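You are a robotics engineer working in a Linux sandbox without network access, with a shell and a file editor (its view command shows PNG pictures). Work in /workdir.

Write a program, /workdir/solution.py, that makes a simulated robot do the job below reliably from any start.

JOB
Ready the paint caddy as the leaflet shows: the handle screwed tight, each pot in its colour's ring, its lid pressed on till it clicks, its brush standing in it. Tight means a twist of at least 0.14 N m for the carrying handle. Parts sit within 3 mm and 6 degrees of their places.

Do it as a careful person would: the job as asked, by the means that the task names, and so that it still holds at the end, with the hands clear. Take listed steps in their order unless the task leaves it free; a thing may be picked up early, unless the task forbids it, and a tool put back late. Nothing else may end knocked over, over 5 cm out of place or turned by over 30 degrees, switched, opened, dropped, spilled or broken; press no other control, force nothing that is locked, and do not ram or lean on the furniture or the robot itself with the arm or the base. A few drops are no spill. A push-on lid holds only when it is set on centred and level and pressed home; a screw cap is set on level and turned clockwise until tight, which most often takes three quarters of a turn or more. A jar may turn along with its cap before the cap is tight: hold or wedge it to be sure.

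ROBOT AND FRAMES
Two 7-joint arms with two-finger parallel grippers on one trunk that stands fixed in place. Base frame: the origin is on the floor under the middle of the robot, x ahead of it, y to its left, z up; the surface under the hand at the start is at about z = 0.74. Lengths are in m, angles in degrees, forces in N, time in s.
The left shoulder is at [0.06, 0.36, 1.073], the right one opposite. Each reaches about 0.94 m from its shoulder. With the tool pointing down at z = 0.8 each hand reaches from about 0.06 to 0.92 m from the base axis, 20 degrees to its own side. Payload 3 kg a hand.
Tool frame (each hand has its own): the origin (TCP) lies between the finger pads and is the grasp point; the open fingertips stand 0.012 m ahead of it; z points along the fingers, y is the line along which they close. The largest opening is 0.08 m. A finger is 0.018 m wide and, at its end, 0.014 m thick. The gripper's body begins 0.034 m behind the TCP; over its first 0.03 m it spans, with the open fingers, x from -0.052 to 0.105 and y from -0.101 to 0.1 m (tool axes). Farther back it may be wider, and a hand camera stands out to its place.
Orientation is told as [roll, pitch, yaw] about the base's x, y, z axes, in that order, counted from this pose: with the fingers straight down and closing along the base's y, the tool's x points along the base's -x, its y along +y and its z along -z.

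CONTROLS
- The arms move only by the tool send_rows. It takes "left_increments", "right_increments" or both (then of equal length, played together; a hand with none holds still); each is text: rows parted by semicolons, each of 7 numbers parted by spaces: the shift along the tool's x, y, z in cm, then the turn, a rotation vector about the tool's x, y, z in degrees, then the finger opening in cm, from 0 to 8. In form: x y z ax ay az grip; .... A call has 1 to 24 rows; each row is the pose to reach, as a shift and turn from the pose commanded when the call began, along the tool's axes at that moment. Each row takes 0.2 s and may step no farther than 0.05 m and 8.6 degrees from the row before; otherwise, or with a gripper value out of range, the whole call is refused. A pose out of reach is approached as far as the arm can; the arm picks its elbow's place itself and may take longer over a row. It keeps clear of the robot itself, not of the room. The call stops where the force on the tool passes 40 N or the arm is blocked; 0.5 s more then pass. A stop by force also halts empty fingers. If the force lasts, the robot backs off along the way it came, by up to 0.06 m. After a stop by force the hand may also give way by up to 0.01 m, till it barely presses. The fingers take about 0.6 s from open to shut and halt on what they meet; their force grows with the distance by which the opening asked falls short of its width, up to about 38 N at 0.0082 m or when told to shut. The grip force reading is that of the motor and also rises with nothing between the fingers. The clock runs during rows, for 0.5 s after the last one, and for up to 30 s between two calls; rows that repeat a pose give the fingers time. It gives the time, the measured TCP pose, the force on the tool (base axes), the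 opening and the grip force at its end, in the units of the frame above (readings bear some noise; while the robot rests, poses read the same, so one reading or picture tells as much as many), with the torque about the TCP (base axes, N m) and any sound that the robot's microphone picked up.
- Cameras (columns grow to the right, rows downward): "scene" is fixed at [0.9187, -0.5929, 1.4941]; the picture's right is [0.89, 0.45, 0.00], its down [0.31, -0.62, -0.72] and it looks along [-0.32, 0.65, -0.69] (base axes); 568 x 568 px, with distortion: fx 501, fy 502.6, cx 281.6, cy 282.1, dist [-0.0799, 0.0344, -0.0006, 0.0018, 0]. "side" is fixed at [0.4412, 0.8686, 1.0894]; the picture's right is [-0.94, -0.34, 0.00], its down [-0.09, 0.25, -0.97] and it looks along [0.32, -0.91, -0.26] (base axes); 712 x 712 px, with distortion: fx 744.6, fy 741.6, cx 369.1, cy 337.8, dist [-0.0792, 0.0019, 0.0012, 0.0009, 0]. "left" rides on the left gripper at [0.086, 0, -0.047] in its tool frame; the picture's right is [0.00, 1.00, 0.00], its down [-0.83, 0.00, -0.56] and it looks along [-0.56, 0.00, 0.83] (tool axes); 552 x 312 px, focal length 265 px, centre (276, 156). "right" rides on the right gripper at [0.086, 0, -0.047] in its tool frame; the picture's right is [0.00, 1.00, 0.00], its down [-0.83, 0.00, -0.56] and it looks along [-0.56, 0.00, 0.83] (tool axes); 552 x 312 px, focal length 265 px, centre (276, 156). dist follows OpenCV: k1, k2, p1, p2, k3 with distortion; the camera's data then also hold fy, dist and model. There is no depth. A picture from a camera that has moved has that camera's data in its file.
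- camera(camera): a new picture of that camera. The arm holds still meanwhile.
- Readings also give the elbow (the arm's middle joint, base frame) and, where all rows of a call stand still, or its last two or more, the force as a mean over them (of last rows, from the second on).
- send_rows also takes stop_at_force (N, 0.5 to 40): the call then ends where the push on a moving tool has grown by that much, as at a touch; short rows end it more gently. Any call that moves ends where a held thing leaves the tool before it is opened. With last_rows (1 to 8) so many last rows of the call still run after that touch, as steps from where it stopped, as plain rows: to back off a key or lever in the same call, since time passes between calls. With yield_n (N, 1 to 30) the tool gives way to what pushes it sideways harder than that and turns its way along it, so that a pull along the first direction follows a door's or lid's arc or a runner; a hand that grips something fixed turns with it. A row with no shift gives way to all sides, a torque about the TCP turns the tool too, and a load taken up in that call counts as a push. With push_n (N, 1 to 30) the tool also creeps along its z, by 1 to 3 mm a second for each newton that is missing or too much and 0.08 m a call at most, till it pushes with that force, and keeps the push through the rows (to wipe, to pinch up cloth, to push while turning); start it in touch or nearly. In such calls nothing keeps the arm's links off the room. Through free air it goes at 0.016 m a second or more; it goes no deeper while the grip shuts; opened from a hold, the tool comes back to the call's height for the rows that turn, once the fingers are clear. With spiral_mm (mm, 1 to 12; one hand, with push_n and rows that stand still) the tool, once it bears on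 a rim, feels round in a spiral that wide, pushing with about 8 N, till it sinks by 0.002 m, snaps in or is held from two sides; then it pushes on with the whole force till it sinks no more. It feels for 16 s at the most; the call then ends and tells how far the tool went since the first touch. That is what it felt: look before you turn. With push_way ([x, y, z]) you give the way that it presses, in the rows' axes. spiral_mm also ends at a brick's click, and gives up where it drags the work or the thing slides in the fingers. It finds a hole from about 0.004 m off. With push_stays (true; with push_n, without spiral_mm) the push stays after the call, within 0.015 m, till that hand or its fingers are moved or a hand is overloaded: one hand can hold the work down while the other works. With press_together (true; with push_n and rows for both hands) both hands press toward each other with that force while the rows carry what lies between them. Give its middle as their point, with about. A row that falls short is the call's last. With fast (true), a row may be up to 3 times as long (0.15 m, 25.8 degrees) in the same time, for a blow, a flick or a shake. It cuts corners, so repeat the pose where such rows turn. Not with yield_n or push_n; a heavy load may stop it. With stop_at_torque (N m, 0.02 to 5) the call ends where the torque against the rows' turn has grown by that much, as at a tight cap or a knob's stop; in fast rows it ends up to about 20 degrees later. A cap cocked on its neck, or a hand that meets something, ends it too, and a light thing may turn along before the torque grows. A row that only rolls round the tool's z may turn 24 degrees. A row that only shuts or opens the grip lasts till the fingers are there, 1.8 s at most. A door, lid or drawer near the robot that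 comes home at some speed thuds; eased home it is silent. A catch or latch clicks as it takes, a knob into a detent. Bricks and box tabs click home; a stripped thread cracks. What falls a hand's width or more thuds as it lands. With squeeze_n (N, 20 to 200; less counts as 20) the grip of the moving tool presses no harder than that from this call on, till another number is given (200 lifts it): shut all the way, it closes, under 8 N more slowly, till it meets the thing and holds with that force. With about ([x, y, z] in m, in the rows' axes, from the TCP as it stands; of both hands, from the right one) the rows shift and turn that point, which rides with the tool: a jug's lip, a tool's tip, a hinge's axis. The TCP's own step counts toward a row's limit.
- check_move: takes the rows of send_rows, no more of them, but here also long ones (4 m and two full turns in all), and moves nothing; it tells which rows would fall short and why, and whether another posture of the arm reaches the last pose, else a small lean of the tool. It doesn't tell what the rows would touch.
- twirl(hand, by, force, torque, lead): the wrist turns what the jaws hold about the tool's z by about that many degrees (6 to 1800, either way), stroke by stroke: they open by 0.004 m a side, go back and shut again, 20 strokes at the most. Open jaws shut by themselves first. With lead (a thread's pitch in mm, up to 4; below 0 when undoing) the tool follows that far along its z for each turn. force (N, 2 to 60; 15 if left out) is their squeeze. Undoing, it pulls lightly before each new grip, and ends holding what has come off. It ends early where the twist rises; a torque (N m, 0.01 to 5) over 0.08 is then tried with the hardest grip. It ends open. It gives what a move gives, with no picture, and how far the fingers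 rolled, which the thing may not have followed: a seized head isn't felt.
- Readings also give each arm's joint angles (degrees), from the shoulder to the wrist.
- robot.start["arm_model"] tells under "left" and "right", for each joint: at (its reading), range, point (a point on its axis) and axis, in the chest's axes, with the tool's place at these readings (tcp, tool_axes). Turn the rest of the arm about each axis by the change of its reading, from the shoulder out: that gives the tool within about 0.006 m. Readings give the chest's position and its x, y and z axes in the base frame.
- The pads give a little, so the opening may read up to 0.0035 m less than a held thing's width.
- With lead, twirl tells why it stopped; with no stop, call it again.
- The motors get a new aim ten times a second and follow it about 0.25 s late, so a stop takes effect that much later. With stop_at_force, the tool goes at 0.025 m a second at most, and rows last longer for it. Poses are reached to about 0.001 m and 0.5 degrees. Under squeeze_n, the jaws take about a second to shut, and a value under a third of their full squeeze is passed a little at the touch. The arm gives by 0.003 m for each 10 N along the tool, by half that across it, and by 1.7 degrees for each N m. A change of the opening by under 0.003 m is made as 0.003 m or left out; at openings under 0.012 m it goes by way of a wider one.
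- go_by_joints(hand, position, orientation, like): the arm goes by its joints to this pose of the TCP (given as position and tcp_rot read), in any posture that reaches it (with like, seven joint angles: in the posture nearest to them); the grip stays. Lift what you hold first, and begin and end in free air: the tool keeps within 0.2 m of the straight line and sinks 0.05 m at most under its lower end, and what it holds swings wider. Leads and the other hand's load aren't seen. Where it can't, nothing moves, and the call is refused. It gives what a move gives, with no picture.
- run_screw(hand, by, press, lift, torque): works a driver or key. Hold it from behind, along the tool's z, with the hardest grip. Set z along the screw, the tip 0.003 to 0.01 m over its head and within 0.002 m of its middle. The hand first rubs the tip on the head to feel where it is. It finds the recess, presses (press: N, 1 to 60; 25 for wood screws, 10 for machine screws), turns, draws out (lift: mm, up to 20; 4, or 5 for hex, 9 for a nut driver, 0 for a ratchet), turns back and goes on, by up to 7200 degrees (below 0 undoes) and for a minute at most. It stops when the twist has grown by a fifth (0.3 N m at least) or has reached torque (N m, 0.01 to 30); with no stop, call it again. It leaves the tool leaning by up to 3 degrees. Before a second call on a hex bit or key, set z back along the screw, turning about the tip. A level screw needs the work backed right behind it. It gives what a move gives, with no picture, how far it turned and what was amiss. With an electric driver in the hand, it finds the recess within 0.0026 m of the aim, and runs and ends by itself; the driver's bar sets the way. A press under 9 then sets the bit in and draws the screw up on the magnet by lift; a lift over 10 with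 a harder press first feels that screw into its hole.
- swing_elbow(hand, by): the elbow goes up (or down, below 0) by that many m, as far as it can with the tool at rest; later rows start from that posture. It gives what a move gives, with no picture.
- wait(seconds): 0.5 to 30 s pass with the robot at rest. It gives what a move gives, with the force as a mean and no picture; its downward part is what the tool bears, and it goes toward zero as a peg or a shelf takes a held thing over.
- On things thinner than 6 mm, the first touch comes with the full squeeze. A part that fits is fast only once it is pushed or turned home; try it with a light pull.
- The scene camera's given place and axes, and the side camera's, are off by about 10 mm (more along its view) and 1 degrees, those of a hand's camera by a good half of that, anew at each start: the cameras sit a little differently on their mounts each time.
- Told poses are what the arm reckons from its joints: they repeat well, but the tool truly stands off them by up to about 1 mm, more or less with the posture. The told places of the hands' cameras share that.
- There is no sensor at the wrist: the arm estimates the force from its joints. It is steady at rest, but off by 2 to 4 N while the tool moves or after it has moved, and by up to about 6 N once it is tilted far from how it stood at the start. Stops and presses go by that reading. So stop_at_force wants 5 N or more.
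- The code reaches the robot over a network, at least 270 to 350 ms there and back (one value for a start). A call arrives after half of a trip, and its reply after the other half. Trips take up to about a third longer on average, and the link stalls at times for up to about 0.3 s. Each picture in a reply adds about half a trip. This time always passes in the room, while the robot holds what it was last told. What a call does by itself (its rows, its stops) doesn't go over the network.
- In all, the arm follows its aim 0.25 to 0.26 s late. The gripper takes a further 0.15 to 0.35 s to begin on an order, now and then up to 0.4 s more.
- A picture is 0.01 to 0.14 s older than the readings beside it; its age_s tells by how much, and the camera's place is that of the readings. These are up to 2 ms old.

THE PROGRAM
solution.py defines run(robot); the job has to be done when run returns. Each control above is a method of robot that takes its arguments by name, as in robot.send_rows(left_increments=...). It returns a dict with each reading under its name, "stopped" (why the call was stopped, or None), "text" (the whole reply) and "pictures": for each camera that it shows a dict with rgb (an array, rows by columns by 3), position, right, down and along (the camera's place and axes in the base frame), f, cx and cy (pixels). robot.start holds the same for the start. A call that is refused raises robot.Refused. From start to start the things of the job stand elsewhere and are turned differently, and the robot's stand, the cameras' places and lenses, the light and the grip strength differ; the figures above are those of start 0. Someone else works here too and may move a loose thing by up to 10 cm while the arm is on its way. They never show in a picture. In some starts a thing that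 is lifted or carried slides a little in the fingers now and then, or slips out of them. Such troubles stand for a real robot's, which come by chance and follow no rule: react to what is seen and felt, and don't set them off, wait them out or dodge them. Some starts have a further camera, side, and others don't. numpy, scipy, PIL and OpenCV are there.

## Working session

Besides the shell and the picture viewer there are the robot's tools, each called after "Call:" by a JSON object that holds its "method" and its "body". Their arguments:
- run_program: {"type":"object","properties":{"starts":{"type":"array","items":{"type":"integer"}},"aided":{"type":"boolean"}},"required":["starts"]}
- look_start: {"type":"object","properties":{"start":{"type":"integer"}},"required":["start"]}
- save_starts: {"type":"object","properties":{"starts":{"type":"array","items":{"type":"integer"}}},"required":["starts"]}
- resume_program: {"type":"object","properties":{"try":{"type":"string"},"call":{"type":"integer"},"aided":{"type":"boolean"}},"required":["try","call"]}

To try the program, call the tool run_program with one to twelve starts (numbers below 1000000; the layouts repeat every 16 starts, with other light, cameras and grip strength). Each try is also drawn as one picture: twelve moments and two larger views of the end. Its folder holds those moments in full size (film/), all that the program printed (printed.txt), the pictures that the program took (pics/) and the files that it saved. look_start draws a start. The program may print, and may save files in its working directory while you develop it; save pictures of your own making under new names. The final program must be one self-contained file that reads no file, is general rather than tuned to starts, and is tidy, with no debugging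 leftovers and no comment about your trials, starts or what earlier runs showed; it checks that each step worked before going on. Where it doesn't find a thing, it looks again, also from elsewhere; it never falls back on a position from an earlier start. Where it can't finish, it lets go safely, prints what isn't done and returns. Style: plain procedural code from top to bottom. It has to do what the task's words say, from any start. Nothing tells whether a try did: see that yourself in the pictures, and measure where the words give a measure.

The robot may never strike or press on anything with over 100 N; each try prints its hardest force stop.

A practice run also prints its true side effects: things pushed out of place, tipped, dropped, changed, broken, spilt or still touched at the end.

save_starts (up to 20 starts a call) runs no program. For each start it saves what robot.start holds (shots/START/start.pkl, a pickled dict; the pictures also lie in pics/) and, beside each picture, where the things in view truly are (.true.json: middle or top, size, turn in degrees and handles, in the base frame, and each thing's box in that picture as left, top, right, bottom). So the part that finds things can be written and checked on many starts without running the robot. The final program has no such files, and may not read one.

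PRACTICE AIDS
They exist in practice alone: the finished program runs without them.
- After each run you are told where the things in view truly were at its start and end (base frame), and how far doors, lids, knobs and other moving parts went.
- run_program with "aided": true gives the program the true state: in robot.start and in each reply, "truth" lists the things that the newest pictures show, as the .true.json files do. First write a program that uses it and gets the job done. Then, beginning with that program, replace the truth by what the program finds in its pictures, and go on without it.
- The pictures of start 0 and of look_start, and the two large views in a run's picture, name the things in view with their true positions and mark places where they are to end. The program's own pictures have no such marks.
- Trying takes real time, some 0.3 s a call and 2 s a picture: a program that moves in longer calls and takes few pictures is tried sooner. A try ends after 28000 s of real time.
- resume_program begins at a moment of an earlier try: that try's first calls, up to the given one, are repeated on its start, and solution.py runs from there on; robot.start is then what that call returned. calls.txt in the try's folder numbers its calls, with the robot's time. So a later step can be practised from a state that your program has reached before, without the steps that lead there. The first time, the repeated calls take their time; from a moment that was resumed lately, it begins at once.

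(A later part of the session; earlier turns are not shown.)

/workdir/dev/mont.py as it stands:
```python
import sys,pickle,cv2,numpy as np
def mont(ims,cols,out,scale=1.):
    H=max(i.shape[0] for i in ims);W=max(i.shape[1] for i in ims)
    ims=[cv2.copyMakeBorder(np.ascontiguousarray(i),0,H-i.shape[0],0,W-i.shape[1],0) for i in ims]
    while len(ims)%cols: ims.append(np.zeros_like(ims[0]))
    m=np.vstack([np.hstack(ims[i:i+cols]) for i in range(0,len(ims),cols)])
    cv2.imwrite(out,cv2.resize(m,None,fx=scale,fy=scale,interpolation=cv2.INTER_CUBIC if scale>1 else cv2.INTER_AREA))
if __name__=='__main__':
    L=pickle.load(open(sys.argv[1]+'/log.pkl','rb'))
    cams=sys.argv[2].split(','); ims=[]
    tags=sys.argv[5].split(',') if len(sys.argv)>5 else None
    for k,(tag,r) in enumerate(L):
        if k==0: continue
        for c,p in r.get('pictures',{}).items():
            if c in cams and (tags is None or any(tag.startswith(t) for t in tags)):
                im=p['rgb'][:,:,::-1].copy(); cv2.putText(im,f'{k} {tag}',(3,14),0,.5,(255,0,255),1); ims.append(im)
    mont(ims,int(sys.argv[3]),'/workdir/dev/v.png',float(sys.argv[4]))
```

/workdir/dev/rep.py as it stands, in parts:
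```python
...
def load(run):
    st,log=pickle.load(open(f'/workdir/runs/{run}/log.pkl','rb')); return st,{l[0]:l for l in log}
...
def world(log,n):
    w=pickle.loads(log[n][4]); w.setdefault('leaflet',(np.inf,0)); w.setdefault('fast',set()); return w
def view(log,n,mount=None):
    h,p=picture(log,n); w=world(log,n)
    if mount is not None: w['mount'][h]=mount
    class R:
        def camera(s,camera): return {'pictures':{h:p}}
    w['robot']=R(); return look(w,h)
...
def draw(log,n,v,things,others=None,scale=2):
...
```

```bash
cd /workdir; f=runs/021_start15/full.txt; grep -n "DROP ('brush', 'red')" -A62 $f | grep "picture\|red brush\|plan\|push" | cut -c1-175; echo; grep -n "#658 " -B32 -A3 $f | grep -v "#   \(red\|blue\)" | cut -c1-175
```

```text
647-red brush: it slipped out of the fingers
652-  #448 picture left
654-  #451 picture left
656-  #454 picture left
661-  #   red brush foot 748.5 -61.3 745.9 ax 17.2 54.7 s0.79 | true 770 0 747 tilt 90 err -1.3 3.0 0.2 
665-  #457 picture left
667-  #460 picture left
672-  #   red brush foot 746.6 -63.5 746.1 ax 18.6 54.2 s0.75 | true 770 0 747 tilt 90 err -1.5 0.3 -0.8 
675-  plan 1.5s ('right', array([ 7.5800e-01, -3.0000e-02,  7.5800e-01,  0.0000e+00, -2.5000e+01,
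676-        7.1045e+01]), 0.035, 'red brush foot 466.6 -29.5 746.5 ax 0.0 57.3 s0.00 | true 770 0 747 tilt 90 err -303.4 38.0 -0.5')
679-  #465 picture right
680-  see ok 0.85 n 47 red brush foot 753.6 -43.9 748.8 ax 18.6 54.1 s0.75 | true 770 0 747 tilt 90 err 5.5 19.7 -2.6
681-red brush: it is no longer where it was
685-  #471 picture left
687-  #474 picture left
689-  #477 picture left
694-  #   red brush foot 748.3 -60.9 747.0 ax 16.6 54.8 s0.77 | true 770 0 747 tilt 90 err -2.1 3.6 1.5 
698-  #480 picture left
700-  #483 picture left
705-  #   red brush foot 746.4 -63.8 746.1 ax 18.6 54.2 s0.78 | true 770 0 747 tilt 90 err -1.7 0.0 -0.7 

912-  #634 l n=1  t=1178 p=608.2 87.4 951.6 r=-0.1 -20.3 10.1 F=-1.9 -1.7 1.0 Tz=0.17 o=12.0/0 
913-  #635 l n=3  t=1180 p=607.9 87.4 1001.3 r=0.0 -20.2 10.1 F=-1.0 -0.7 0.1 Tz=0.11 o=12.0/0 
914-  #637 l n=12  t=1184 p=581.1 420.3 1049.5 r=-0.3 -0.1 -0.2 F=-1.1 -0.7 0.1 Tz=0.04 o=12.0/0 
915-  #638 picture left
916-  #640 l n=10  t=1188 p=580.1 169.8 1048.6 r=0.2 0.2 0.0 F=-2.6 1.3 1.3 Tz=-0.03 o=12.0/0 
917-  #641 picture left
918-  #643 l n=10  t=1192 p=580.1 -60.4 1049.8 r=0.0 0.0 0.1 F=-3.0 0.2 0.2 Tz=0.12 o=12.0/0 
919-  #644 picture left
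920-  stock 0.9s missing [] leaflet [0.825 0.06 ] 
922-  #   yellow ring foot 607.8 87.4 770.0 ax -0.0 -0.0 s0.00 
925-  #   yellow brush foot 634.4 -60.1 786.2 ax 3.7 56.6 s0.88 | true 640 5 776 tilt 90 err -1.2 1.6 0.4
926-  #646 l n=8  t=1196 p=602.6 -5.8 920.9 r=0.1 -10.2 20.0 F=-1.3 0.9 1.7 Tz=0.18 o=12.0/0 
927-  #647 picture left
928-  #649 l n=22  t=1203 p=646.2 44.4 920.4 r=0.2 -10.0 -100.1 F=-1.8 -2.0 1.9 Tz=0.12 o=12.0/0 
929-  #650 picture left
930-  stock 1.0s missing [] leaflet [0.825 0.06 ] 
932-  #   yellow ring foot 607.3 87.6 770.0 ax -0.0 0.0 s0.00 
935-  #   yellow brush foot 639.3 -61.9 775.8 ax -0.7 57.3 s0.56 | true 640 5 776 tilt 90 err -1.5 0.6 0.1
936-  plan 1.9s ('right', array([ 6.3900e-01,  3.0000e-03,  7.8700e-01,  0.0000e+00, -2.0000e+01,
937-        9.0721e+01]), 0.065, 'yellow brush foot 466.3 -28.9 746.5 ax 0.0 57.3 s0.00 | true 640 5 776 tilt 90 err -173.7 33.6 -29.5')
938-  #652 l n=21  t=1212 p=420.6 679.8 1040.4 r=0.3 0.1 19.9 F=-1.9 -1.7 -0.5 Tz=0.07 o=12.0/0 
939-  #654 r n=23  t=1218 p=638.6 2.7 843.4 r=0.0 -20.0 90.8 F=2.1 0.3 0.1 Tz=0.00 o=31.0/0 
940-  #655 picture right
941-  see ok 0.81 n 53 yellow brush foot 639.8 -50.7 778.9 ax -1.0 57.3 s0.56 | true 640 5 776 tilt 90 err -1.4 11.7 0.4
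942-  #656 r n=1  t=1220 p=640.6 14.1 826.5 r=0.0 -19.9 90.7 F=0.4 -0.1 0.6 Tz=-0.17 o=31.0/0 
943-  #657 r n=3 _force=8 t=1222 p=639.9 13.3 785.4 r=-0.1 -19.9 91.2 F=0.7 0.8 3.1 Tz=0.14 o=30.7/0 
944:  #658 r n=1 eeze_n=200 t=1224 p=640.7 13.0 785.5 r=0.1 -20.2 91.1 F=1.3 0.4 2.2 Tz=-0.04 o=11.8/31 STOP ['stops so far: 1, the hardest at 40 N', 'stopped in row 1 (right 
945-yellow brush: stopped in row 1 (right hand): the force on the tool passed its limit at 40 N (the readings are from after the stop); the commanded pose is now the measured 
946-  #659 r n=1  t=1226 p=640.3 12.9 786.0 r=0.0 -20.2 91.1 F=2.2 1.1 0.4 Tz=-0.07 o=24.0/0 ['stops so far: 1, the hardest at 40 N']
947-  #660 r n=3  t=1227 p=640.8 12.3 835.5 r=0.0 -20.1 91.1 F=1.1 0.1 0.5 Tz=-0.14 o=24.0/0 ['stops so far: 1, the hardest at 40 N']
```

```bash
cd /workdir; cat > dev/t26.py <<'E'
from rep import *
from mont import mont
# usage: run kind:colour n...   draws the believed outline before the look
st,log=load(sys.argv[1]); ims=[]
for a in sys.argv[2:]:
    kind,col,n=a.split(':'); n=int(n); w=world(log,n); v=view(log,n); t=w['things'][kind,col]
    im=draw(log,n,v,[t],list(w['things'].values()),1.2); cv2.putText(im,str(n),(3,14),0,.5,(255,0,255),1); ims.append(im)
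mont(ims,2,'dev/v.png',1)
E
python3 dev/t26.py 021_start15 brush:red:465 brush:yellow:655; grep -n "#659 " -A75 runs/021_start15/full.txt | grep "picture\|yellow brush\|plan\|push" | cut -c1-175 | tail -22
```

```text
964-  #677 picture left
970-  #   yellow brush foot 640.0 -62.0 775.9 ax -1.0 57.3 s0.65 | true 640 5 776 tilt 90 err -1.2 0.5 -0.3
971-  plan 1.9s ('right', array([ 6.390e-01,  3.000e-03,  7.870e-01,  0.000e+00, -2.000e+01,
972-        9.101e+01]), 0.065, 'yellow brush foot 466.0 -29.3 746.5 ax 0.0 57.3 s0.00 | true 640 5 776 tilt 90 err -174.0 33.2 -29.5')
975-  #682 picture right
976-  see ok 0.87 n 53 yellow brush foot 640.4 -48.1 779.7 ax -1.1 57.2 s0.65 | true 640 5 776 tilt 90 err -0.9 14.2 -0.6
977-yellow brush: it is no longer where it was
981-  #688 picture left
983-  #691 picture left
985-  #694 picture left
991-  #   yellow brush foot 636.1 -61.0 785.1 ax 2.3 56.8 s0.88 | true 640 5 776 tilt 90 err -1.2 0.9 0.6
993-  #697 picture left
995-  #700 picture left
1001-  #   yellow brush foot 640.2 -61.6 776.0 ax -1.1 57.3 s0.64 | true 640 5 776 tilt 90 err -1.2 0.9 -0.3
1002-  plan 1.9s ('right', array([ 6.3900e-01,  3.0000e-03,  7.8700e-01,  0.0000e+00, -2.0000e+01,
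1003-        9.1136e+01]), 0.065, 'yellow brush foot 466.0 -29.3 746.5 ax 0.0 57.3 s0.00 | true 640 5 776 tilt 90 err -174.0 33.2 -29.5')
1006-  #705 picture right
1007-  see ok 0.74 n 62 yellow brush foot 641.1 -59.4 777.3 ax -1.5 57.3 s0.64 | true 640 5 776 tilt 90 err -0.6 3.1 0.6
1011-  #709 picture right
1012-  held 0.36 n 59 in hand 64.3 0.0 -14.1 slant -111.2 yellow brush foot 641.3 -59.4 777.3 ax -1.5 57.3 s0.64 | true 640 5 776 tilt 90 err -0.4 3.1 0.6
1015-  #713 picture right
1016-  load share 0.10 n 58 in hand 64.3 0.0 -14.1 slant -111.2 y -0.0 yellow brush foot 465.4 -28.5 794.3 ax -0.1 57.3 s0.64 | true 466 36 795 tilt 89 err -0.8 3.0 -0.2
```

View /workdir/dev/v.png

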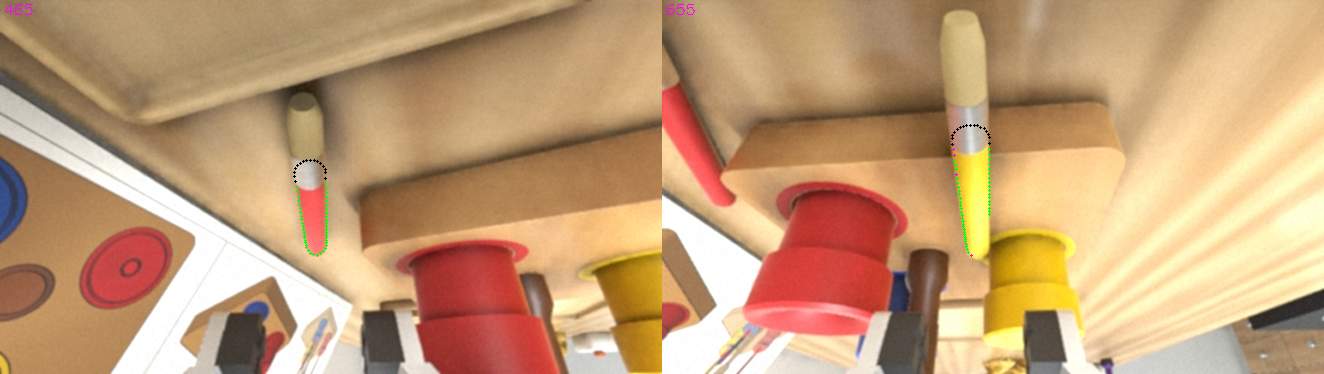

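```bash
cd /workdir; f=runs/021_start16/full.txt; grep -n "DROP ('pot', 'blue')" -A110 $f | grep "blue pot\|plan\|push\|touched" | cut -c1-175 | head -24; echo; grep -n "red lid: it is no longer" -B6 -A150 $f | grep "picture r\|red lid\|plan\|push" | cut -c1-175 | head -32; grep -n "red brush" $f | sed -n '8,16p' | cut -c1-150
```

```text
240-blue pot: it slipped out of the fingers
253-  #   blue pot foot 770.6 337.5 767.0 ax -56.5 9.4 s0.88 | true 744 343 768 tilt 90 err -0.5 -0.9 -1.0 
268-  #   blue pot foot 771.3 336.9 767.3 ax -56.5 9.4 s0.91 | true 744 343 768 tilt 90 err 0.2 -1.6 -0.5 
275-  plan 0.4s ('left', array([  0.735,   0.343,   0.768,   0.   , -30.   ,  -9.419]), 0.037, None)
278-  see ok 0.99 n 142 blue pot foot 771.3 336.7 768.0 ax -56.5 9.5 s0.91 | true 744 343 768 tilt 90 err 0.2 -1.8 -0.1
283-  held 0.77 n 69 in hand -33.3 0.0 16.7 slant 59.9 blue pot foot 771.4 336.1 768.4 ax -56.5 9.5 s0.91 | true 744 342 768 tilt 90 err 0.3 -1.3 0.4
287-  load share 1.00 n 69 in hand -33.3 0.0 16.7 slant 59.9 y -0.0 blue pot foot 674.6 151.3 781.5 ax -0.6 -0.5 s0.91 | true 674 153 809 tilt 1 err 0.3 -1.9 -0.0
291-  touched at 0.6
296-  see few 0.00 n 0 blue pot foot 673.5 151.4 752.4 ax 0.0 0.0 s0.91 | true 674 154 779 tilt 0 err -0.5 -2.6 0.9
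297-blue pot: it doesn't sit as it should
309-  #   blue pot foot 675.0 152.9 750.4 ax 0.0 0.0 s0.89 | true 674 154 779 tilt 0 err 1.0 -1.1 -1.1 
324-  #   blue pot foot 675.0 152.4 751.3 ax -0.0 -0.0 s0.89 | true 674 154 779 tilt 0 err 1.0 -1.6 -0.2 
332-  plan 1.0s ('left', array([  0.748,  -0.136,   0.764,   0.   , -30.   , -40.   ]), 0.02, None)

332-  plan 1.0s ('left', array([  0.748,  -0.136,   0.764,   0.   , -30.   , -40.   ]), 0.02, None)
335-  see NOT 0.07 n 128 red lid foot 748.2 -135.5 743.7 ax -0.0 0.0 s0.89 | true 744 -185 755 tilt 0 err 4.2 49.5 -0.3
336:red lid: it is no longer where it was
348-  #   red lid foot 744.2 -186.7 744.0 ax -0.0 0.0 s0.85 | true 744 -185 755 tilt 0 err 0.2 -1.7 0.0 
354-  plan 0.9s ('left', array([  0.744,  -0.187,   0.764,   0.   ,  50.   , 110.   ]), 0.02, None)
357-  see ok 0.92 n 79 red lid foot 743.3 -186.8 743.6 ax -0.0 0.0 s0.85 | true 744 -185 755 tilt 0 err -0.7 -1.8 -0.4
362-  held 0.62 n 79 in hand -14.5 -0.1 12.9 slant 49.7 red lid foot 743.7 -187.6 743.7 ax -0.0 0.0 s0.85 | true 744 -185 755 tilt 0 err -0.3 -2.6 -0.3
368-red lid: it slipped out of the fingers
381-  #   red lid foot 819.6 -62.2 768.9 ax -0.0 -0.0 s0.60 | true 816 -60 760 tilt 158 err 3.6 -2.2 -2.1 
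395-  #   red lid foot 815.8 -58.1 770.4 ax 1.1 -21.3 s0.87 | true 816 -60 760 tilt 158 err 0.0 -2.2 0.1 
401-  plan 1.6s ('right', array([ 8.1600e-01, -5.9000e-02,  7.6900e-01,  0.0000e+00,  3.0000e+01,
402-       -8.6992e+01]), 0.0019999999999999983, 'red lid foot 494.3 104.7 767.5 ax 0.0 57.3 s0.00 | true 816 -60 760 tilt 158 err -321.7 175.7 7.5')
405-  #278 picture right
406-  see ok 1.00 n 113 red lid foot 815.9 -56.1 771.4 ax 0.5 -21.3 s0.87 | true 816 -60 760 tilt 158 err -0.0 -0.2 1.2
410-  #282 picture right
411-  held 0.68 n 79 in hand 2.0 -0.1 -1.3 slant -128.7 red lid foot 815.8 -56.4 771.3 ax 0.5 -21.3 s0.87 | true 816 -60 760 tilt 158 err -0.1 -0.5 1.1
413-red lid: it can't be put there as it is held
430-  #   red lid foot 817.7 -57.1 768.3 ax 1.5 -20.5 s0.81 | true 817 -59 760 tilt 159 err 1.0 -2.1 -1.9 
444-  #   red lid foot 816.4 -57.6 770.2 ax 1.0 -20.8 s0.85 | true 817 -59 760 tilt 159 err -0.4 -2.5 -0.0 
450-  plan 1.6s ('right', array([ 8.160e-01, -5.800e-02,  7.680e-01,  0.000e+00,  3.000e+01,
451-       -8.725e+01]), 0.0019999999999999983, 'red lid foot 494.2 104.6 767.5 ax 0.0 57.3 s0.00 | true 817 -59 760 tilt 159 err -322.8 174.6 7.5')
454-  #311 picture right
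455-  see ok 1.00 n 115 red lid foot 816.5 -55.7 771.5 ax 0.8 -20.8 s0.85 | true 817 -59 760 tilt 159 err -0.4 -0.6 1.2
459-  #315 picture right
460-  held 0.72 n 81 in hand 1.5 -0.1 -0.4 slant -129.1 red lid foot 816.6 -55.9 771.2 ax 1.0 -20.8 s0.85 | true 817 -59 760 tilt 159 err -0.2 -0.9 0.9
462-red lid: it can't be put there as it is held
477-  #   red lid foot 817.8 -57.1 768.6 ax 1.3 -21.7 s0.85 | true 817 -59 760 tilt 159 err 1.0 -2.3 -1.6 
351:  #   red brush foot 828.0 -236.5 745.2 ax -0.0 -0.0 s0.90 | true 826 -234 811 tilt 0 err 1.9 -2.5 1.7 
384:  #   red brush foot 828.0 -236.4 743.8 ax -0.1 -0.0 s0.89 | true 826 -234 811 tilt 0 err 1.9 -2.5 0.3 
398:  #   red brush foot 826.9 -235.9 746.5 ax 0.1 -0.0 s0.76 | true 826 -234 811 tilt 0 err 1.0 -1.9 3.0 
433:  #   red brush foot 828.9 -237.0 742.8 ax 0.0 -0.0 s0.89 | true 826 -234 811 tilt 0 err 2.9 -3.0 -0.7 
447:  #   red brush foot 828.4 -236.7 745.4 ax 0.0 -0.0 s0.69 | true 826 -234 811 tilt 0 err 2.4 -2.8 1.9 
480:  #   red brush foot 828.3 -236.9 743.4 ax 0.0 -0.0 s0.91 | true 826 -234 811 tilt 0 err 2.3 -2.9 -0.1 
494:  #   red brush foot 827.1 -236.4 746.1 ax 0.1 0.0 s0.75 | true 826 -234 811 tilt 0 err 1.3 -2.4 2.6 
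530:  #   red brush foot 828.2 -236.7 744.2 ax -0.1 -0.0 s0.89 | true 826 -234 811 tilt 0 err 2.1 -2.7 0.7 
653:  see ok 0.88 n 58 red brush foot 826.5 -235.4 744.1 ax -0.2 -0.0 s0.89 | true 826 -234 811 tilt 0 err 0.3 -1.4 0.6
```

```bash
cd /workdir && wc -l src/*.py && cat src/00_head.py src/10_vision.py
```

```text
   64 src/00_head.py
  206 src/10_vision.py
  141 src/20_find.py
  256 src/30_arm.py
  163 src/40_look.py
  514 src/50_steps.py
 1344 total
"""Readies the paint caddy: handle screwed on, pots in their rings, lids pressed on, brushes standing in them.

The hand cameras find every part by fitting its known outline to the picture. Each move is chosen among many
hand poses for reach and clearance, and each step is checked by grip width, touch, sound and a further look.
A pose is [x, y, z, roll, lean, yaw] in m and degrees; its yaw counts on past a half turn, as the wrist does.
"""
from itertools import product

import cv2
import numpy as np
from scipy.spatial.transform import Rotation

UP = np.array([0.0, 0.0, 1.0])
RISE = np.array([0.0, 0.0, 1.0, 0.0, 0.0, 0.0])
DOWN = np.diag([-1.0, 1.0, -1.0])
COLOURS = ("red", "yellow", "blue")
PARTS = [("handle", "brown"), *product(("pot", "lid", "brush"), COLOURS)]
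SIDE = {"left": 1, "right": -1}
TABLE = 0.74

# The coloured outline of each kind of thing: convex pieces, each a list of circles (height over its foot, radius).
SHAPES = {"ring": [[(0, 0.0314)]],
          "pot": [[(0, 0.0226), (0.0014, 0.024), (0.0535, 0.024), (0.0545, 0.0231)]],
          "lid": [[(0, 0.02735), (0.0203, 0.02735), (0.0224, 0.0256)]],
          "brush": [[(0.0415, 0.00645), (0.1275, 0.0065), (0.1315, 0.0053), (0.1335, 0.0035), (0.1345, 0.002)]],
          "handle": [[(0, 0.0127), (0.017, 0.0127), (0.019, 0.0087)], [(0.019, 0.0087), (0.121, 0.0087)],
                     [(0.121, 0.0087), (0.1255, 0.0149), (0.13, 0.0169), (0.14, 0.0169), (0.1495, 0.0127)]]}
HEIGHT = {"ring": 0, "handle": 0.151, "pot": 0.055, "lid": 0.022, "brush": 0.135}
RADIUS = {"handle": 0.017, "pot": 0.024, "lid": 0.0275, "brush": 0.0065}
GRIP = {"handle": 0.135, "pot": 0.044, "lid": 0.02, "brush": 0.12}      # where it is held, over its foot
GRIPS_LYING = {"handle": (0.135, 0.1, 0.07, 0.04), "pot": (0.037,), "lid": (0.014,), "brush": (0.12, 0.095, 0.065, 0.035)}
HOVER = {"handle": 0.025, "pot": 0.03, "lid": 0.025, "brush": 0.075}    # how far over its place it is lined up
SEAT = {"handle": 0, "pot": -0.018, "lid": 0.0295, "brush": -0.014}     # its foot at last, over the block's top
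DRIVE = {"handle": 0.005, "lid": 0.001}                                 # how far it is screwed or pressed down
STANDS_ON = {"lid": "pot", "brush": "lid"}
TRAY_FLOOR = 0.004
BLOCK_TOP = 0.03
RING_CIRCLE = 0.062
RING_HOLE = 0.025
SURE = 0.55                                                             # the score of a find that needs no further look
PLAIN = {"handle": 0.75}                                                # how much of its outline stands out from the wood

# Where the left hand looks over the table from (x, y, yaw): first, and then if something is missing.
STATIONS = [[(0.58, 0.42, 0), (0.58, 0.17, 0), (0.58, -0.06, 0)],
            [(0.6, -0.1, -50), (0.33, -0.05, 0), (0.33, 0.35, 0), (0.66, 0.55, 40), (0.72, 0.35, -110)]]

# The hand in the tool's frame: its camera, and boxes (x, x, y, y, z, z) round its body.
CAMERA = np.array([0.086, 0.0, -0.047])
CAMERA_AXES = Rotation.from_euler("ZX", [90, -33.8], degrees=True).as_matrix()
BODY = [(-0.022, 0.022, -0.102, 0.102, -0.07, -0.034), (-0.028, 0.028, -0.104, 0.104, -0.125, -0.07),
        (-0.052, -0.03, -0.016, 0.016, -0.083, -0.044), (0.078, 0.112, -0.015, 0.015, -0.082, -0.056),
        (0.078, 0.1, -0.015, 0.015, -0.06, -0.049), (0.03, 0.085, -0.007, 0.007, -0.1, -0.068),
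        (-0.044, 0.044, -0.092, 0.092, -0.16, -0.108), (-0.05, 0.05, -0.05, 0.05, -0.27, -0.16)]

# How far a thing may be from where it is thought to be: shifts in m, turns in degrees.
STANDING = np.array([0.02, 0.02, 0.003, 0.3, 0.3, 20])
LOOSE = np.array([0.02, 0.02, 0.01, 15, 15, 15])
SHOVED = np.array([0.02, 0.02, 0.002, 2, 2, 15])
NUDGED = np.array([0.0012, 0.0012, 0.001, 0.05, 0.05, 0.7])
GRIPPED = np.array([0.002, 0.002, 0.0003, 0.2, 0.2, 3])
IN_PLACE = np.array([0.002, 0.002, 0.002, 1, 1, 1])
SLID = np.array([0.001, 0.0005, 0.005, 0.5, 3, 0.5])    # across the fingers' pads, between them, along its own axis


# ---------------------------------------------------------------- pictures

def ramp(value, low, high):
    return np.clip((value - low) / (high - low), 0, 1).astype(np.float32)


def colour_maps(rgb):
    """How much each pixel looks like each colour, with the wooden table as the reference."""
    r, g, b = np.moveaxis(np.log(cv2.GaussianBlur(rgb, (0, 0), 0.6) + 8), 2, 0)
    warm, gold = r - g, g - b
    wood = (warm > 0.05) & (warm < 0.4) & (gold > 0.15) & (gold < 0.6)
    if wood.sum() < 100:
        wood[:] = True
    warm, gold = warm - np.median(warm[wood]), gold - np.median(gold[wood])
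    dark, red = np.percentile(g[wood], 60) - g, warm - 0.65 * gold
    grey = ramp(gold, -0.1, -0.2) * ramp(abs(red), 0.2, 0.1)
    return {"red": ramp(red, 0.14, 0.3) * ramp(gold, 0.2, 0.05) * ramp(warm, 0, 0.1),
            "yellow": ramp(gold - 1.55 * warm, 0.15, 0.4) * ramp(gold, -0.1, 0),
            "blue": ramp(-gold - 0.5 * warm, 0.42, 0.62) * ramp(warm, -0.1, -0.2),
            "brown": ramp(red, 0.03, 0.09) * ramp(red, 0.35, 0.25) * ramp(dark, 0.25, 0.6) * ramp(warm, -0.05, 0.03),
            "grey": grey * ramp(gold, -0.7, -0.55), "white": grey * ramp(dark, 0.1, -0.05)}


def make_view(picture, mount=np.zeros(6)):
    """A picture with its colour maps and its camera, corrected by the camera's error on its mount."""
    rgb = picture["rgb"].astype(np.float32)
    view = dict(colour_maps(rgb), light=255 * (rgb / 255) ** 2.2, free=np.ones(rgb.shape[:2], np.uint8),
                eye=np.array(picture["position"], float),
                axes=np.array([picture["right"], picture["down"], picture["along"]], float).T,
                focal=np.array([picture["f"], picture.get("fy", picture["f"])]),
                centre=np.array([picture["cx"], picture["cy"]]) - 0.5,
                bend=np.array(picture.get("dist", [0, 0])[:2], float))
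    shift_camera(view, mount)
    return view


def shift_camera(view, step):
    view["eye"] = view["eye"] + view["axes"] @ step[:3]
    view["axes"] = view["axes"] @ Rotation.from_rotvec(step[3:]).as_matrix()


def project(view, points):
    local = (points - view["eye"]) @ view["axes"]
    flat = np.clip(local[..., :2] / np.maximum(local[..., 2:], 0.005), -8, 8)
    square = np.minimum((flat ** 2).sum(-1, keepdims=True), 1)
    return flat * (1 + view["bend"][0] * square + view["bend"][1] * square ** 2) * view["focal"] + view["centre"]


def at_height(view, pixel, height):
    """The point at that height which a pixel shows."""
    flat = (pixel - view["centre"]) / view["focal"]
    ray = view["axes"] @ np.append(flat / (1 + view["bend"][0] * flat @ flat), 1)
    return view["eye"] + ray * (height - view["eye"][2]) / min(ray[2], -0.01)


def sample(image, pixels):
    pixels = pixels.astype(np.float32)
    return cv2.remap(image, pixels[..., 0], pixels[..., 1], cv2.INTER_LINEAR)


def paint(view, image, points, value):
    """Fills the convex outline of these points."""
    cv2.fillConvexPoly(image, cv2.convexHull(np.int32(project(view, points) * 8)), value, shift=3)


# ---------------------------------------------------------------- finding things

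def new_thing(kind, colour, foot, axis=UP):
    return {"kind": kind, "colour": colour, "foot": np.array(foot, float), "axis": np.array(axis, float),
            "grip": GRIP.get(kind)}


def name_of(thing):
    return thing["kind"], thing["colour"]


def along(thing, height):
    return thing["foot"] + height * thing["axis"]


def tilt_of(thing):
    return np.degrees(np.arccos(np.clip(thing["axis"][2], -1, 1)))


def is_lying(thing):
    return 45 < tilt_of(thing) < 135


def width_of(thing):
    """How wide a part is where it is held."""
    return 2 * np.interp(thing["grip"], *np.vstack(SHAPES[thing["kind"]]).T)


def circles(thing, profile, count=36):
    """Points on the circles (height, radius) round a thing's axis."""
    side = np.cross(thing["axis"], np.eye(3)[np.argmin(abs(thing["axis"]))])
    side /= np.linalg.norm(side)
    angle = np.arange(count)[:, None] * 2 * np.pi / count
    rim = np.cos(angle) * side + np.sin(angle) * np.cross(thing["axis"], side)
    return np.vstack([along(thing, height) + radius * rim for height, radius in profile])


def silhouette(view, things):
    image = np.zeros_like(view["free"])
    for thing in sorted(things, key=lambda t: t["kind"] != "ring"):
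        for profile in SHAPES[thing["kind"]]:
            paint(view, image, circles(thing, profile), 1)
        if thing["kind"] == "ring":
            paint(view, image, circles(thing, [(0, RING_HOLE)]), 0)
    return image


def usable(view, thing, others):
    """The pixels where neither the fingers nor other things can be mistaken for this thing's edge."""
    distance = np.linalg.norm(along(thing, HEIGHT[thing["kind"]] / 2) - view["eye"])
    covers = [other for other in others if name_of(other) != name_of(thing) and (
        other["colour"] == thing["colour"] and (other["kind"] != "ring" or thing["kind"] != "ring")
        or other["kind"] != "ring"
        and np.linalg.norm(along(other, HEIGHT[other["kind"]] / 2) - view["eye"]) < distance + 0.01)]
    free = view["free"] * (1 - silhouette(view, covers))
    return cv2.erode(free, np.ones((7, 7), np.uint8), borderValue=0)


def outline(view, thing, free):
    """Points of a thing's outline that should show in a view, their pixels, and the outward normals there."""
    pieces = [circles(thing, profile, 60) for profile in SHAPES[thing["kind"]]]
    hulls = [cv2.convexHull(np.float32(project(view, piece)), returnPoints=False)[:, 0] for piece in pieces]
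    found = []
    for index, (piece, hull) in enumerate(zip(pieces, hulls)):
        corners = piece[np.append(hull, hull[0])]
        length = np.append(0, np.cumsum(np.linalg.norm(np.diff(project(view, corners), axis=0), axis=1)))
        stops = np.linspace(0, length[-1], int(np.clip(length[-1] / 3, 16, 150)), endpoint=False)
        points = np.stack([np.interp(stops, length, corners[:, k]) for k in range(3)], 1)
        pixels = project(view, points)
        normals = (np.roll(pixels, -1, 0) - np.roll(pixels, 1, 0))[:, ::-1] * [1, -1]
        normals /= np.linalg.norm(normals, axis=1, keepdims=True) + 1e-9
        keep = (sample(free, pixels[None])[0] > 0) & (points[:, 2] > thing.get("sunk", 0))
        for other in range(len(pieces)):
            if other != index:
                border = np.float32(project(view, pieces[other][hulls[other]]))
                keep &= [cv2.pointPolygonTest(border, (u, v), True) < -0.5 for u, v in (pixels + 2 * normals).tolist()]
        found.append(np.hstack([points, pixels, normals])[keep])
    return np.split(np.vstack(found), [3, 5], axis=1)


def edge_offsets(view, colour, pixels, normals, reach):
    """How far along each normal a thing really ends, in pixels; NaN where it doesn't within reach.
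    Its edge is a sharp change of light with its colour on the inner side only, where a gleam may pale it."""
    steps = np.arange(-reach - 10, reach + 3.1, 0.5)
    spots = pixels[:, None] + normals[:, None] * steps[:, None]
    share, tone = cv2.blur(sample(view[colour], spots), (4, 1)), np.sqrt(sample(view["light"], spots))
    inside = np.max([share[:, 20 - back:-6 - back] * (1 - (back - 3) / 26) for back in range(3, 17)], axis=0)
    change = np.linalg.norm(tone[:, 22:-4] - tone[:, 18:-8], axis=2)
    score = (inside - share[:, 24:-2]) * change / (change + 2)
    best = np.argmax(score * (1 - 0.4 * abs(steps[20:-6]) / reach), axis=1)
    offsets = steps[20:-6][best]
    near = np.arange(-2, 2.1, 0.25)
    for width in (1.5, 1.0):
        light = sample(view["light"], pixels[:, None] + normals[:, None] * (offsets[:, None] + near)[..., None])
        sharpness = ((light[:, 4:] - light[:, :-4]) ** 2).sum(2) ** 2 * np.exp(-(near[2:-2] / width) ** 2 / 2) + 1e-6
        offsets = offsets + sharpness @ near[2:-2] / sharpness.sum(1)
    return np.where(score[np.arange(len(best)), best] > 0.2, offsets, np.nan)


def fit(views, group, others, spread, reaches=(12, 6, 3, 2), pivot=None, frame=np.eye(3), mount=None):
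    """Moves a rigid group of things till their outlines lie on the edges in the views.

    spread tells how far it may plausibly shift (m) and turn (degrees) about the pivot, in the frame's axes.
    Handles and brushes only ride along in a group, as their edges or places are less sure.
    With mount, the error of the camera on its mount is found as well and added to it.
    Returns the share of the outline that lies on an edge and the number of outline points in view."""
    if pivot is None:
        pivot = np.mean([along(thing, HEIGHT[thing["kind"]] / 2) for thing in group], axis=0)
    camera = np.array([0.008, 0.008, 0.008, 0.02, 0.02, 0.02]) * (1e-5 if mount is None else 1)
    scale = np.concatenate([spread[:3], np.radians(spread[3:]), camera])
    shown = [thing for thing in group if len(group) == 1 or thing["kind"] not in ("handle", "brush")]
    pairs = [(view, thing, usable(view, thing, others)) for view in views for thing in shown]
    total = np.zeros(12)
    for reach in reaches:
        slopes, offsets = [np.zeros((0, 12))], [np.zeros(0)]
        for view, thing, free in pairs:
            points, pixels, normals = outline(view, thing, free)
            if len(points):
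                local = (points - view["eye"]) @ view["axes"]
                pull = normals * view["focal"] / local[:, 2:]
                pull = np.c_[pull, -(pull * local[:, :2]).sum(1) / local[:, 2]]
                push = pull @ view["axes"].T
                slopes.append(np.c_[push @ frame, np.cross(points - pivot, push) @ frame, -pull, np.cross(pull, local)] * scale)
                offsets.append(edge_offsets(view, thing["colour"], pixels, normals, reach))
        offsets = np.concatenate(offsets)
        count, hit = len(offsets), np.isfinite(offsets)
        slopes, offsets, step = np.vstack(slopes)[hit], offsets[hit], np.zeros(12)
        for width in np.geomspace(reach, max(reach / 6, 0.5), 8):
            weighted = slopes.T / (1 + ((offsets - slopes @ step) / width) ** 2) ** 2
            step = np.linalg.solve(weighted @ slopes + np.eye(12), weighted @ offsets - total)
        share = (abs(offsets - slopes @ step) < 1.2).sum() / max(count, 1)
        total, step = total + step, step * scale
        shift, turn = frame @ step[:3], Rotation.from_rotvec(frame @ step[3:6])
        for thing in group:
            thing["foot"], thing["axis"] = pivot + shift + turn.apply(thing["foot"] - pivot), turn.apply(thing["axis"])
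        pivot = pivot + shift
        if mount is not None:
            mount += step[6:]
            for view in views:
                shift_camera(view, step[6:])
    return share / PLAIN.get(shown[0]["kind"], 1), count
```

```bash
cd /workdir && cat src/20_find.py
```

```text
def blobs(view, colour):
    """The middles of the larger patches of a colour."""
    mask = np.uint8(view[colour] > 0.5) * view["free"]
    _, _, stats, middles = cv2.connectedComponentsWithStats(mask)
    order = 1 + np.argsort(-stats[1:, cv2.CC_STAT_AREA])[:8]
    return [middles[index] for index in order if stats[index, cv2.CC_STAT_AREA] > 40]


def overlap(views, frees, thing):
    """How well a thing's silhouette and the patches of its colour cover each other, from 0 to 1."""
    common, either = 0.0, 1e-6
    for view, free in zip(views, frees):
        shape = silhouette(view, [thing])
        left, top, width, height = cv2.boundingRect(shape)
        window = np.s_[max(top - 8, 0):top + height + 8, max(left - 8, 0):left + width + 8]
        shape, colour = shape[window] * free[window], view[thing["colour"]][window] * free[window]
        common, either = common + (shape * colour).sum(), either + np.maximum(shape, colour).sum()
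    return common / either * min(1, either / 150)


def behind_leaflet(world, thing):
    x, y, z = along(thing, HEIGHT[thing["kind"]] / 2) - [*world["leaflet"], world["table"]]
    return x > 0.57 * z - 0.005 and abs(y) < 0.4


def turned_over(thing):
    """A thing the other way round, with its coloured part in the same place."""
    kind = thing["kind"]
    return dict(thing, foot=along(thing, SHAPES[kind][0][0][0] + HEIGHT[kind]), axis=-thing["axis"])


def evidence(view, thing):
    """How much a view speaks for a thing being this way round: by the handle's knob, by a brush's metal ferrule
    next to its bristles, or by the rim that is brighter than the hollow of a pot or lid."""
    kind, radius = thing["kind"], RADIUS[thing["kind"]]
    if kind in ("handle", "brush"):
        colour, marks = ("brown", [(0.135, 0.0155), (0.135, 0.022)]) if kind == "handle" else ("grey", [(0.033, 0.003), (0.012, 0.003)])
        on, off = sample(view[colour] * view["free"], project(view, circles(thing, marks))[None]).reshape(2, -1).mean(1)
        return max(on - off, 0) + 0.2 * thing["axis"][2] - (thing["foot"][2] < TABLE - 0.008)
    height, outward = (HEIGHT[kind], thing["axis"]) if kind == "pot" else (0, -thing["axis"])
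    sight = view["eye"] - along(thing, height)
    facing = sight @ outward / np.linalg.norm(sight)
    pixels = project(view, circles(thing, [(height, radius - 0.0015), (height, radius - 0.0055)]))[None]
    if facing < 0.25 or sample(view["free"], pixels).min() == 0:
        return 0
    rim, hollow = np.log(sample(view["light"], pixels).max(2) + 2).reshape(2, -1)
    return facing * (np.median(rim - hollow) - (0.45 if kind == "pot" else 0.25))


def doubt_of_way(views, thing):
    """How much more the views speak for a thing being the other way round."""
    return sum(evidence(view, turned_over(thing)) - evidence(view, thing) for view in views)


def find_part(world, views, kind, colour, others, expected, fallen):
    """Looks for a part where it is expected or standing up, or with fallen also lying or raised.
    Gives the best match, with a score from 0 to 1."""
    frees = [view["free"] * (1 - silhouette(view, others)) for view in views]
    middle = (SHAPES[kind][0][0][0] + HEIGHT[kind]) / 2
    rests = [(middle + TRAY_FLOOR, UP)]
    if fallen:
        angles = np.linspace(0, 2 * np.pi if kind == "handle" else np.pi, 16, endpoint=False)
        rests += [(middle + raised, UP) for raised in (0.015, 0.03, 0.06)]
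        rests += [(RADIUS[kind] + raised, [np.cos(a), np.sin(a), 0]) for raised in (0.002, 0.03) for a in angles]
    ranked = []
    for view, free in zip(views, frees):
        for pixel in blobs(dict(view, free=free), colour):
            guesses = [new_thing(kind, colour, at_height(view, pixel, world["table"] + height) - middle * np.array(axis), axis)
                       for height, axis in rests]
            scores = [(overlap(views, frees, guess), guess) for guess in guesses if not behind_leaflet(world, guess)]
            ranked += sorted(scores, key=lambda pair: -pair[0])[:3]
    best = {"score": 0}
    for guess in [guess for _, guess in sorted(ranked, key=lambda pair: -pair[0])[:8]] + list(map(dict, expected)):
        share, _ = fit(views, [guess], others, LOOSE if fallen else STANDING, (12, 8, 4, 2))
        guess["score"] = share * overlap(views, frees, guess)
        if guess["score"] > best["score"] and not behind_leaflet(world, guess):
            best = guess
    return best


def block_frame(rings):
    """The stud's place and the block's turn, from its rings."""
    stud = np.mean([ring["foot"] for ring in rings], axis=0)
    way = rings[COLOURS.index("yellow")]["foot"] - stud
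    return stud, Rotation.from_euler("z", np.arctan2(-way[0], way[1]))


def block_guesses(view, riders, table):
    """Rings and riders moved to wherever three patches are spaced like the rings."""
    guesses = []
    for height in (0, 0.02, 0.045) if len(riders) > 4 else (0,):
        places = [[at_height(view, pixel, table + BLOCK_TOP + height) for pixel in blobs(view, c)] for c in COLOURS]
        for trio in map(np.array, product(*places)):
            sides = np.linalg.norm(trio - np.roll(trio, 1, 0), axis=1)
            if max(abs(sides - RING_CIRCLE * 3 ** 0.5)) > 0.016:
                continue
            stud = np.append(trio.mean(0)[:2], table + BLOCK_TOP)
            spokes = (trio - stud) @ [1, 1j, 0]
            thirds = np.exp(2j * np.pi / 3 * np.arange(3) * np.sign(np.angle(spokes[1] / spokes[0])))
            spokes = RING_CIRCLE * thirds * np.exp(1j * np.angle((spokes / thirds).sum()))
            group = [new_thing("ring", c, stud + [s.real, s.imag, 0]) for c, s in zip(COLOURS, spokes)]
            for rider in riders[3:]:
                old_stud, old_turn = block_frame(riders[:3])
                turn = block_frame(group[:3])[1] * old_turn.inv()
                group.append(dict(rider, foot=stud + turn.apply(rider["foot"] - old_stud)))
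            guesses.append(group)
    return guesses


def find_block(world, views, riders):
    """The rings and the riders (what sits on the block) where they are now, or None."""
    spread = STANDING * [1, 1, 0.05 if "left" in world["calibrated"] else 3, 0.05, 0.05, 1]
    best, found = 0.5, None
    for view in views:
        for group in block_guesses(view, riders, world["table"]) + [[dict(rider) for rider in riders]] * bool(riders):
            share, count = fit([view], group, group, spread, (12, 8, 4, 2))
            if share * min(1, count / 100) > best:
                best, found = share * min(1, count / 100), group
    return found


def leaflet_points(x, y, depths, table):
    """Points on the leaflet's sloping face, whose lower edge has its middle at x, y."""
    return np.array([(x + 0.57 * depth, y + across, table + depth)
                     for depth in depths for across in np.linspace(-0.21, 0.21, 29)])


def find_leaflet(views, table):
    """The middle of the leaflet's lower edge, where white paper begins behind bare table, or None."""
    places = np.array(list(product(np.arange(0.6, 1.0, 0.005), np.arange(-0.4, 0.7, 0.02), [0])))
    paper = leaflet_points(0, 0, (0.005, 0.015, 0.03), table)
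    before = leaflet_points(-0.012, 0, (0,), table)
    contrast = 0
    for points, sign in ((paper, 1), (before, -1)):
        pixels = [project(view, places[:, None] + points) for view in views]
        seen = sum(sample(view["free"], p).sum(1) for view, p in zip(views, pixels))
        white = sum(sample(view["white"] * view["free"], p).sum(1) for view, p in zip(views, pixels))
        contrast = contrast + sign * white / (seen + 5)
    return places[np.argmax(contrast), :2] if contrast.max() > 0.3 else None
```

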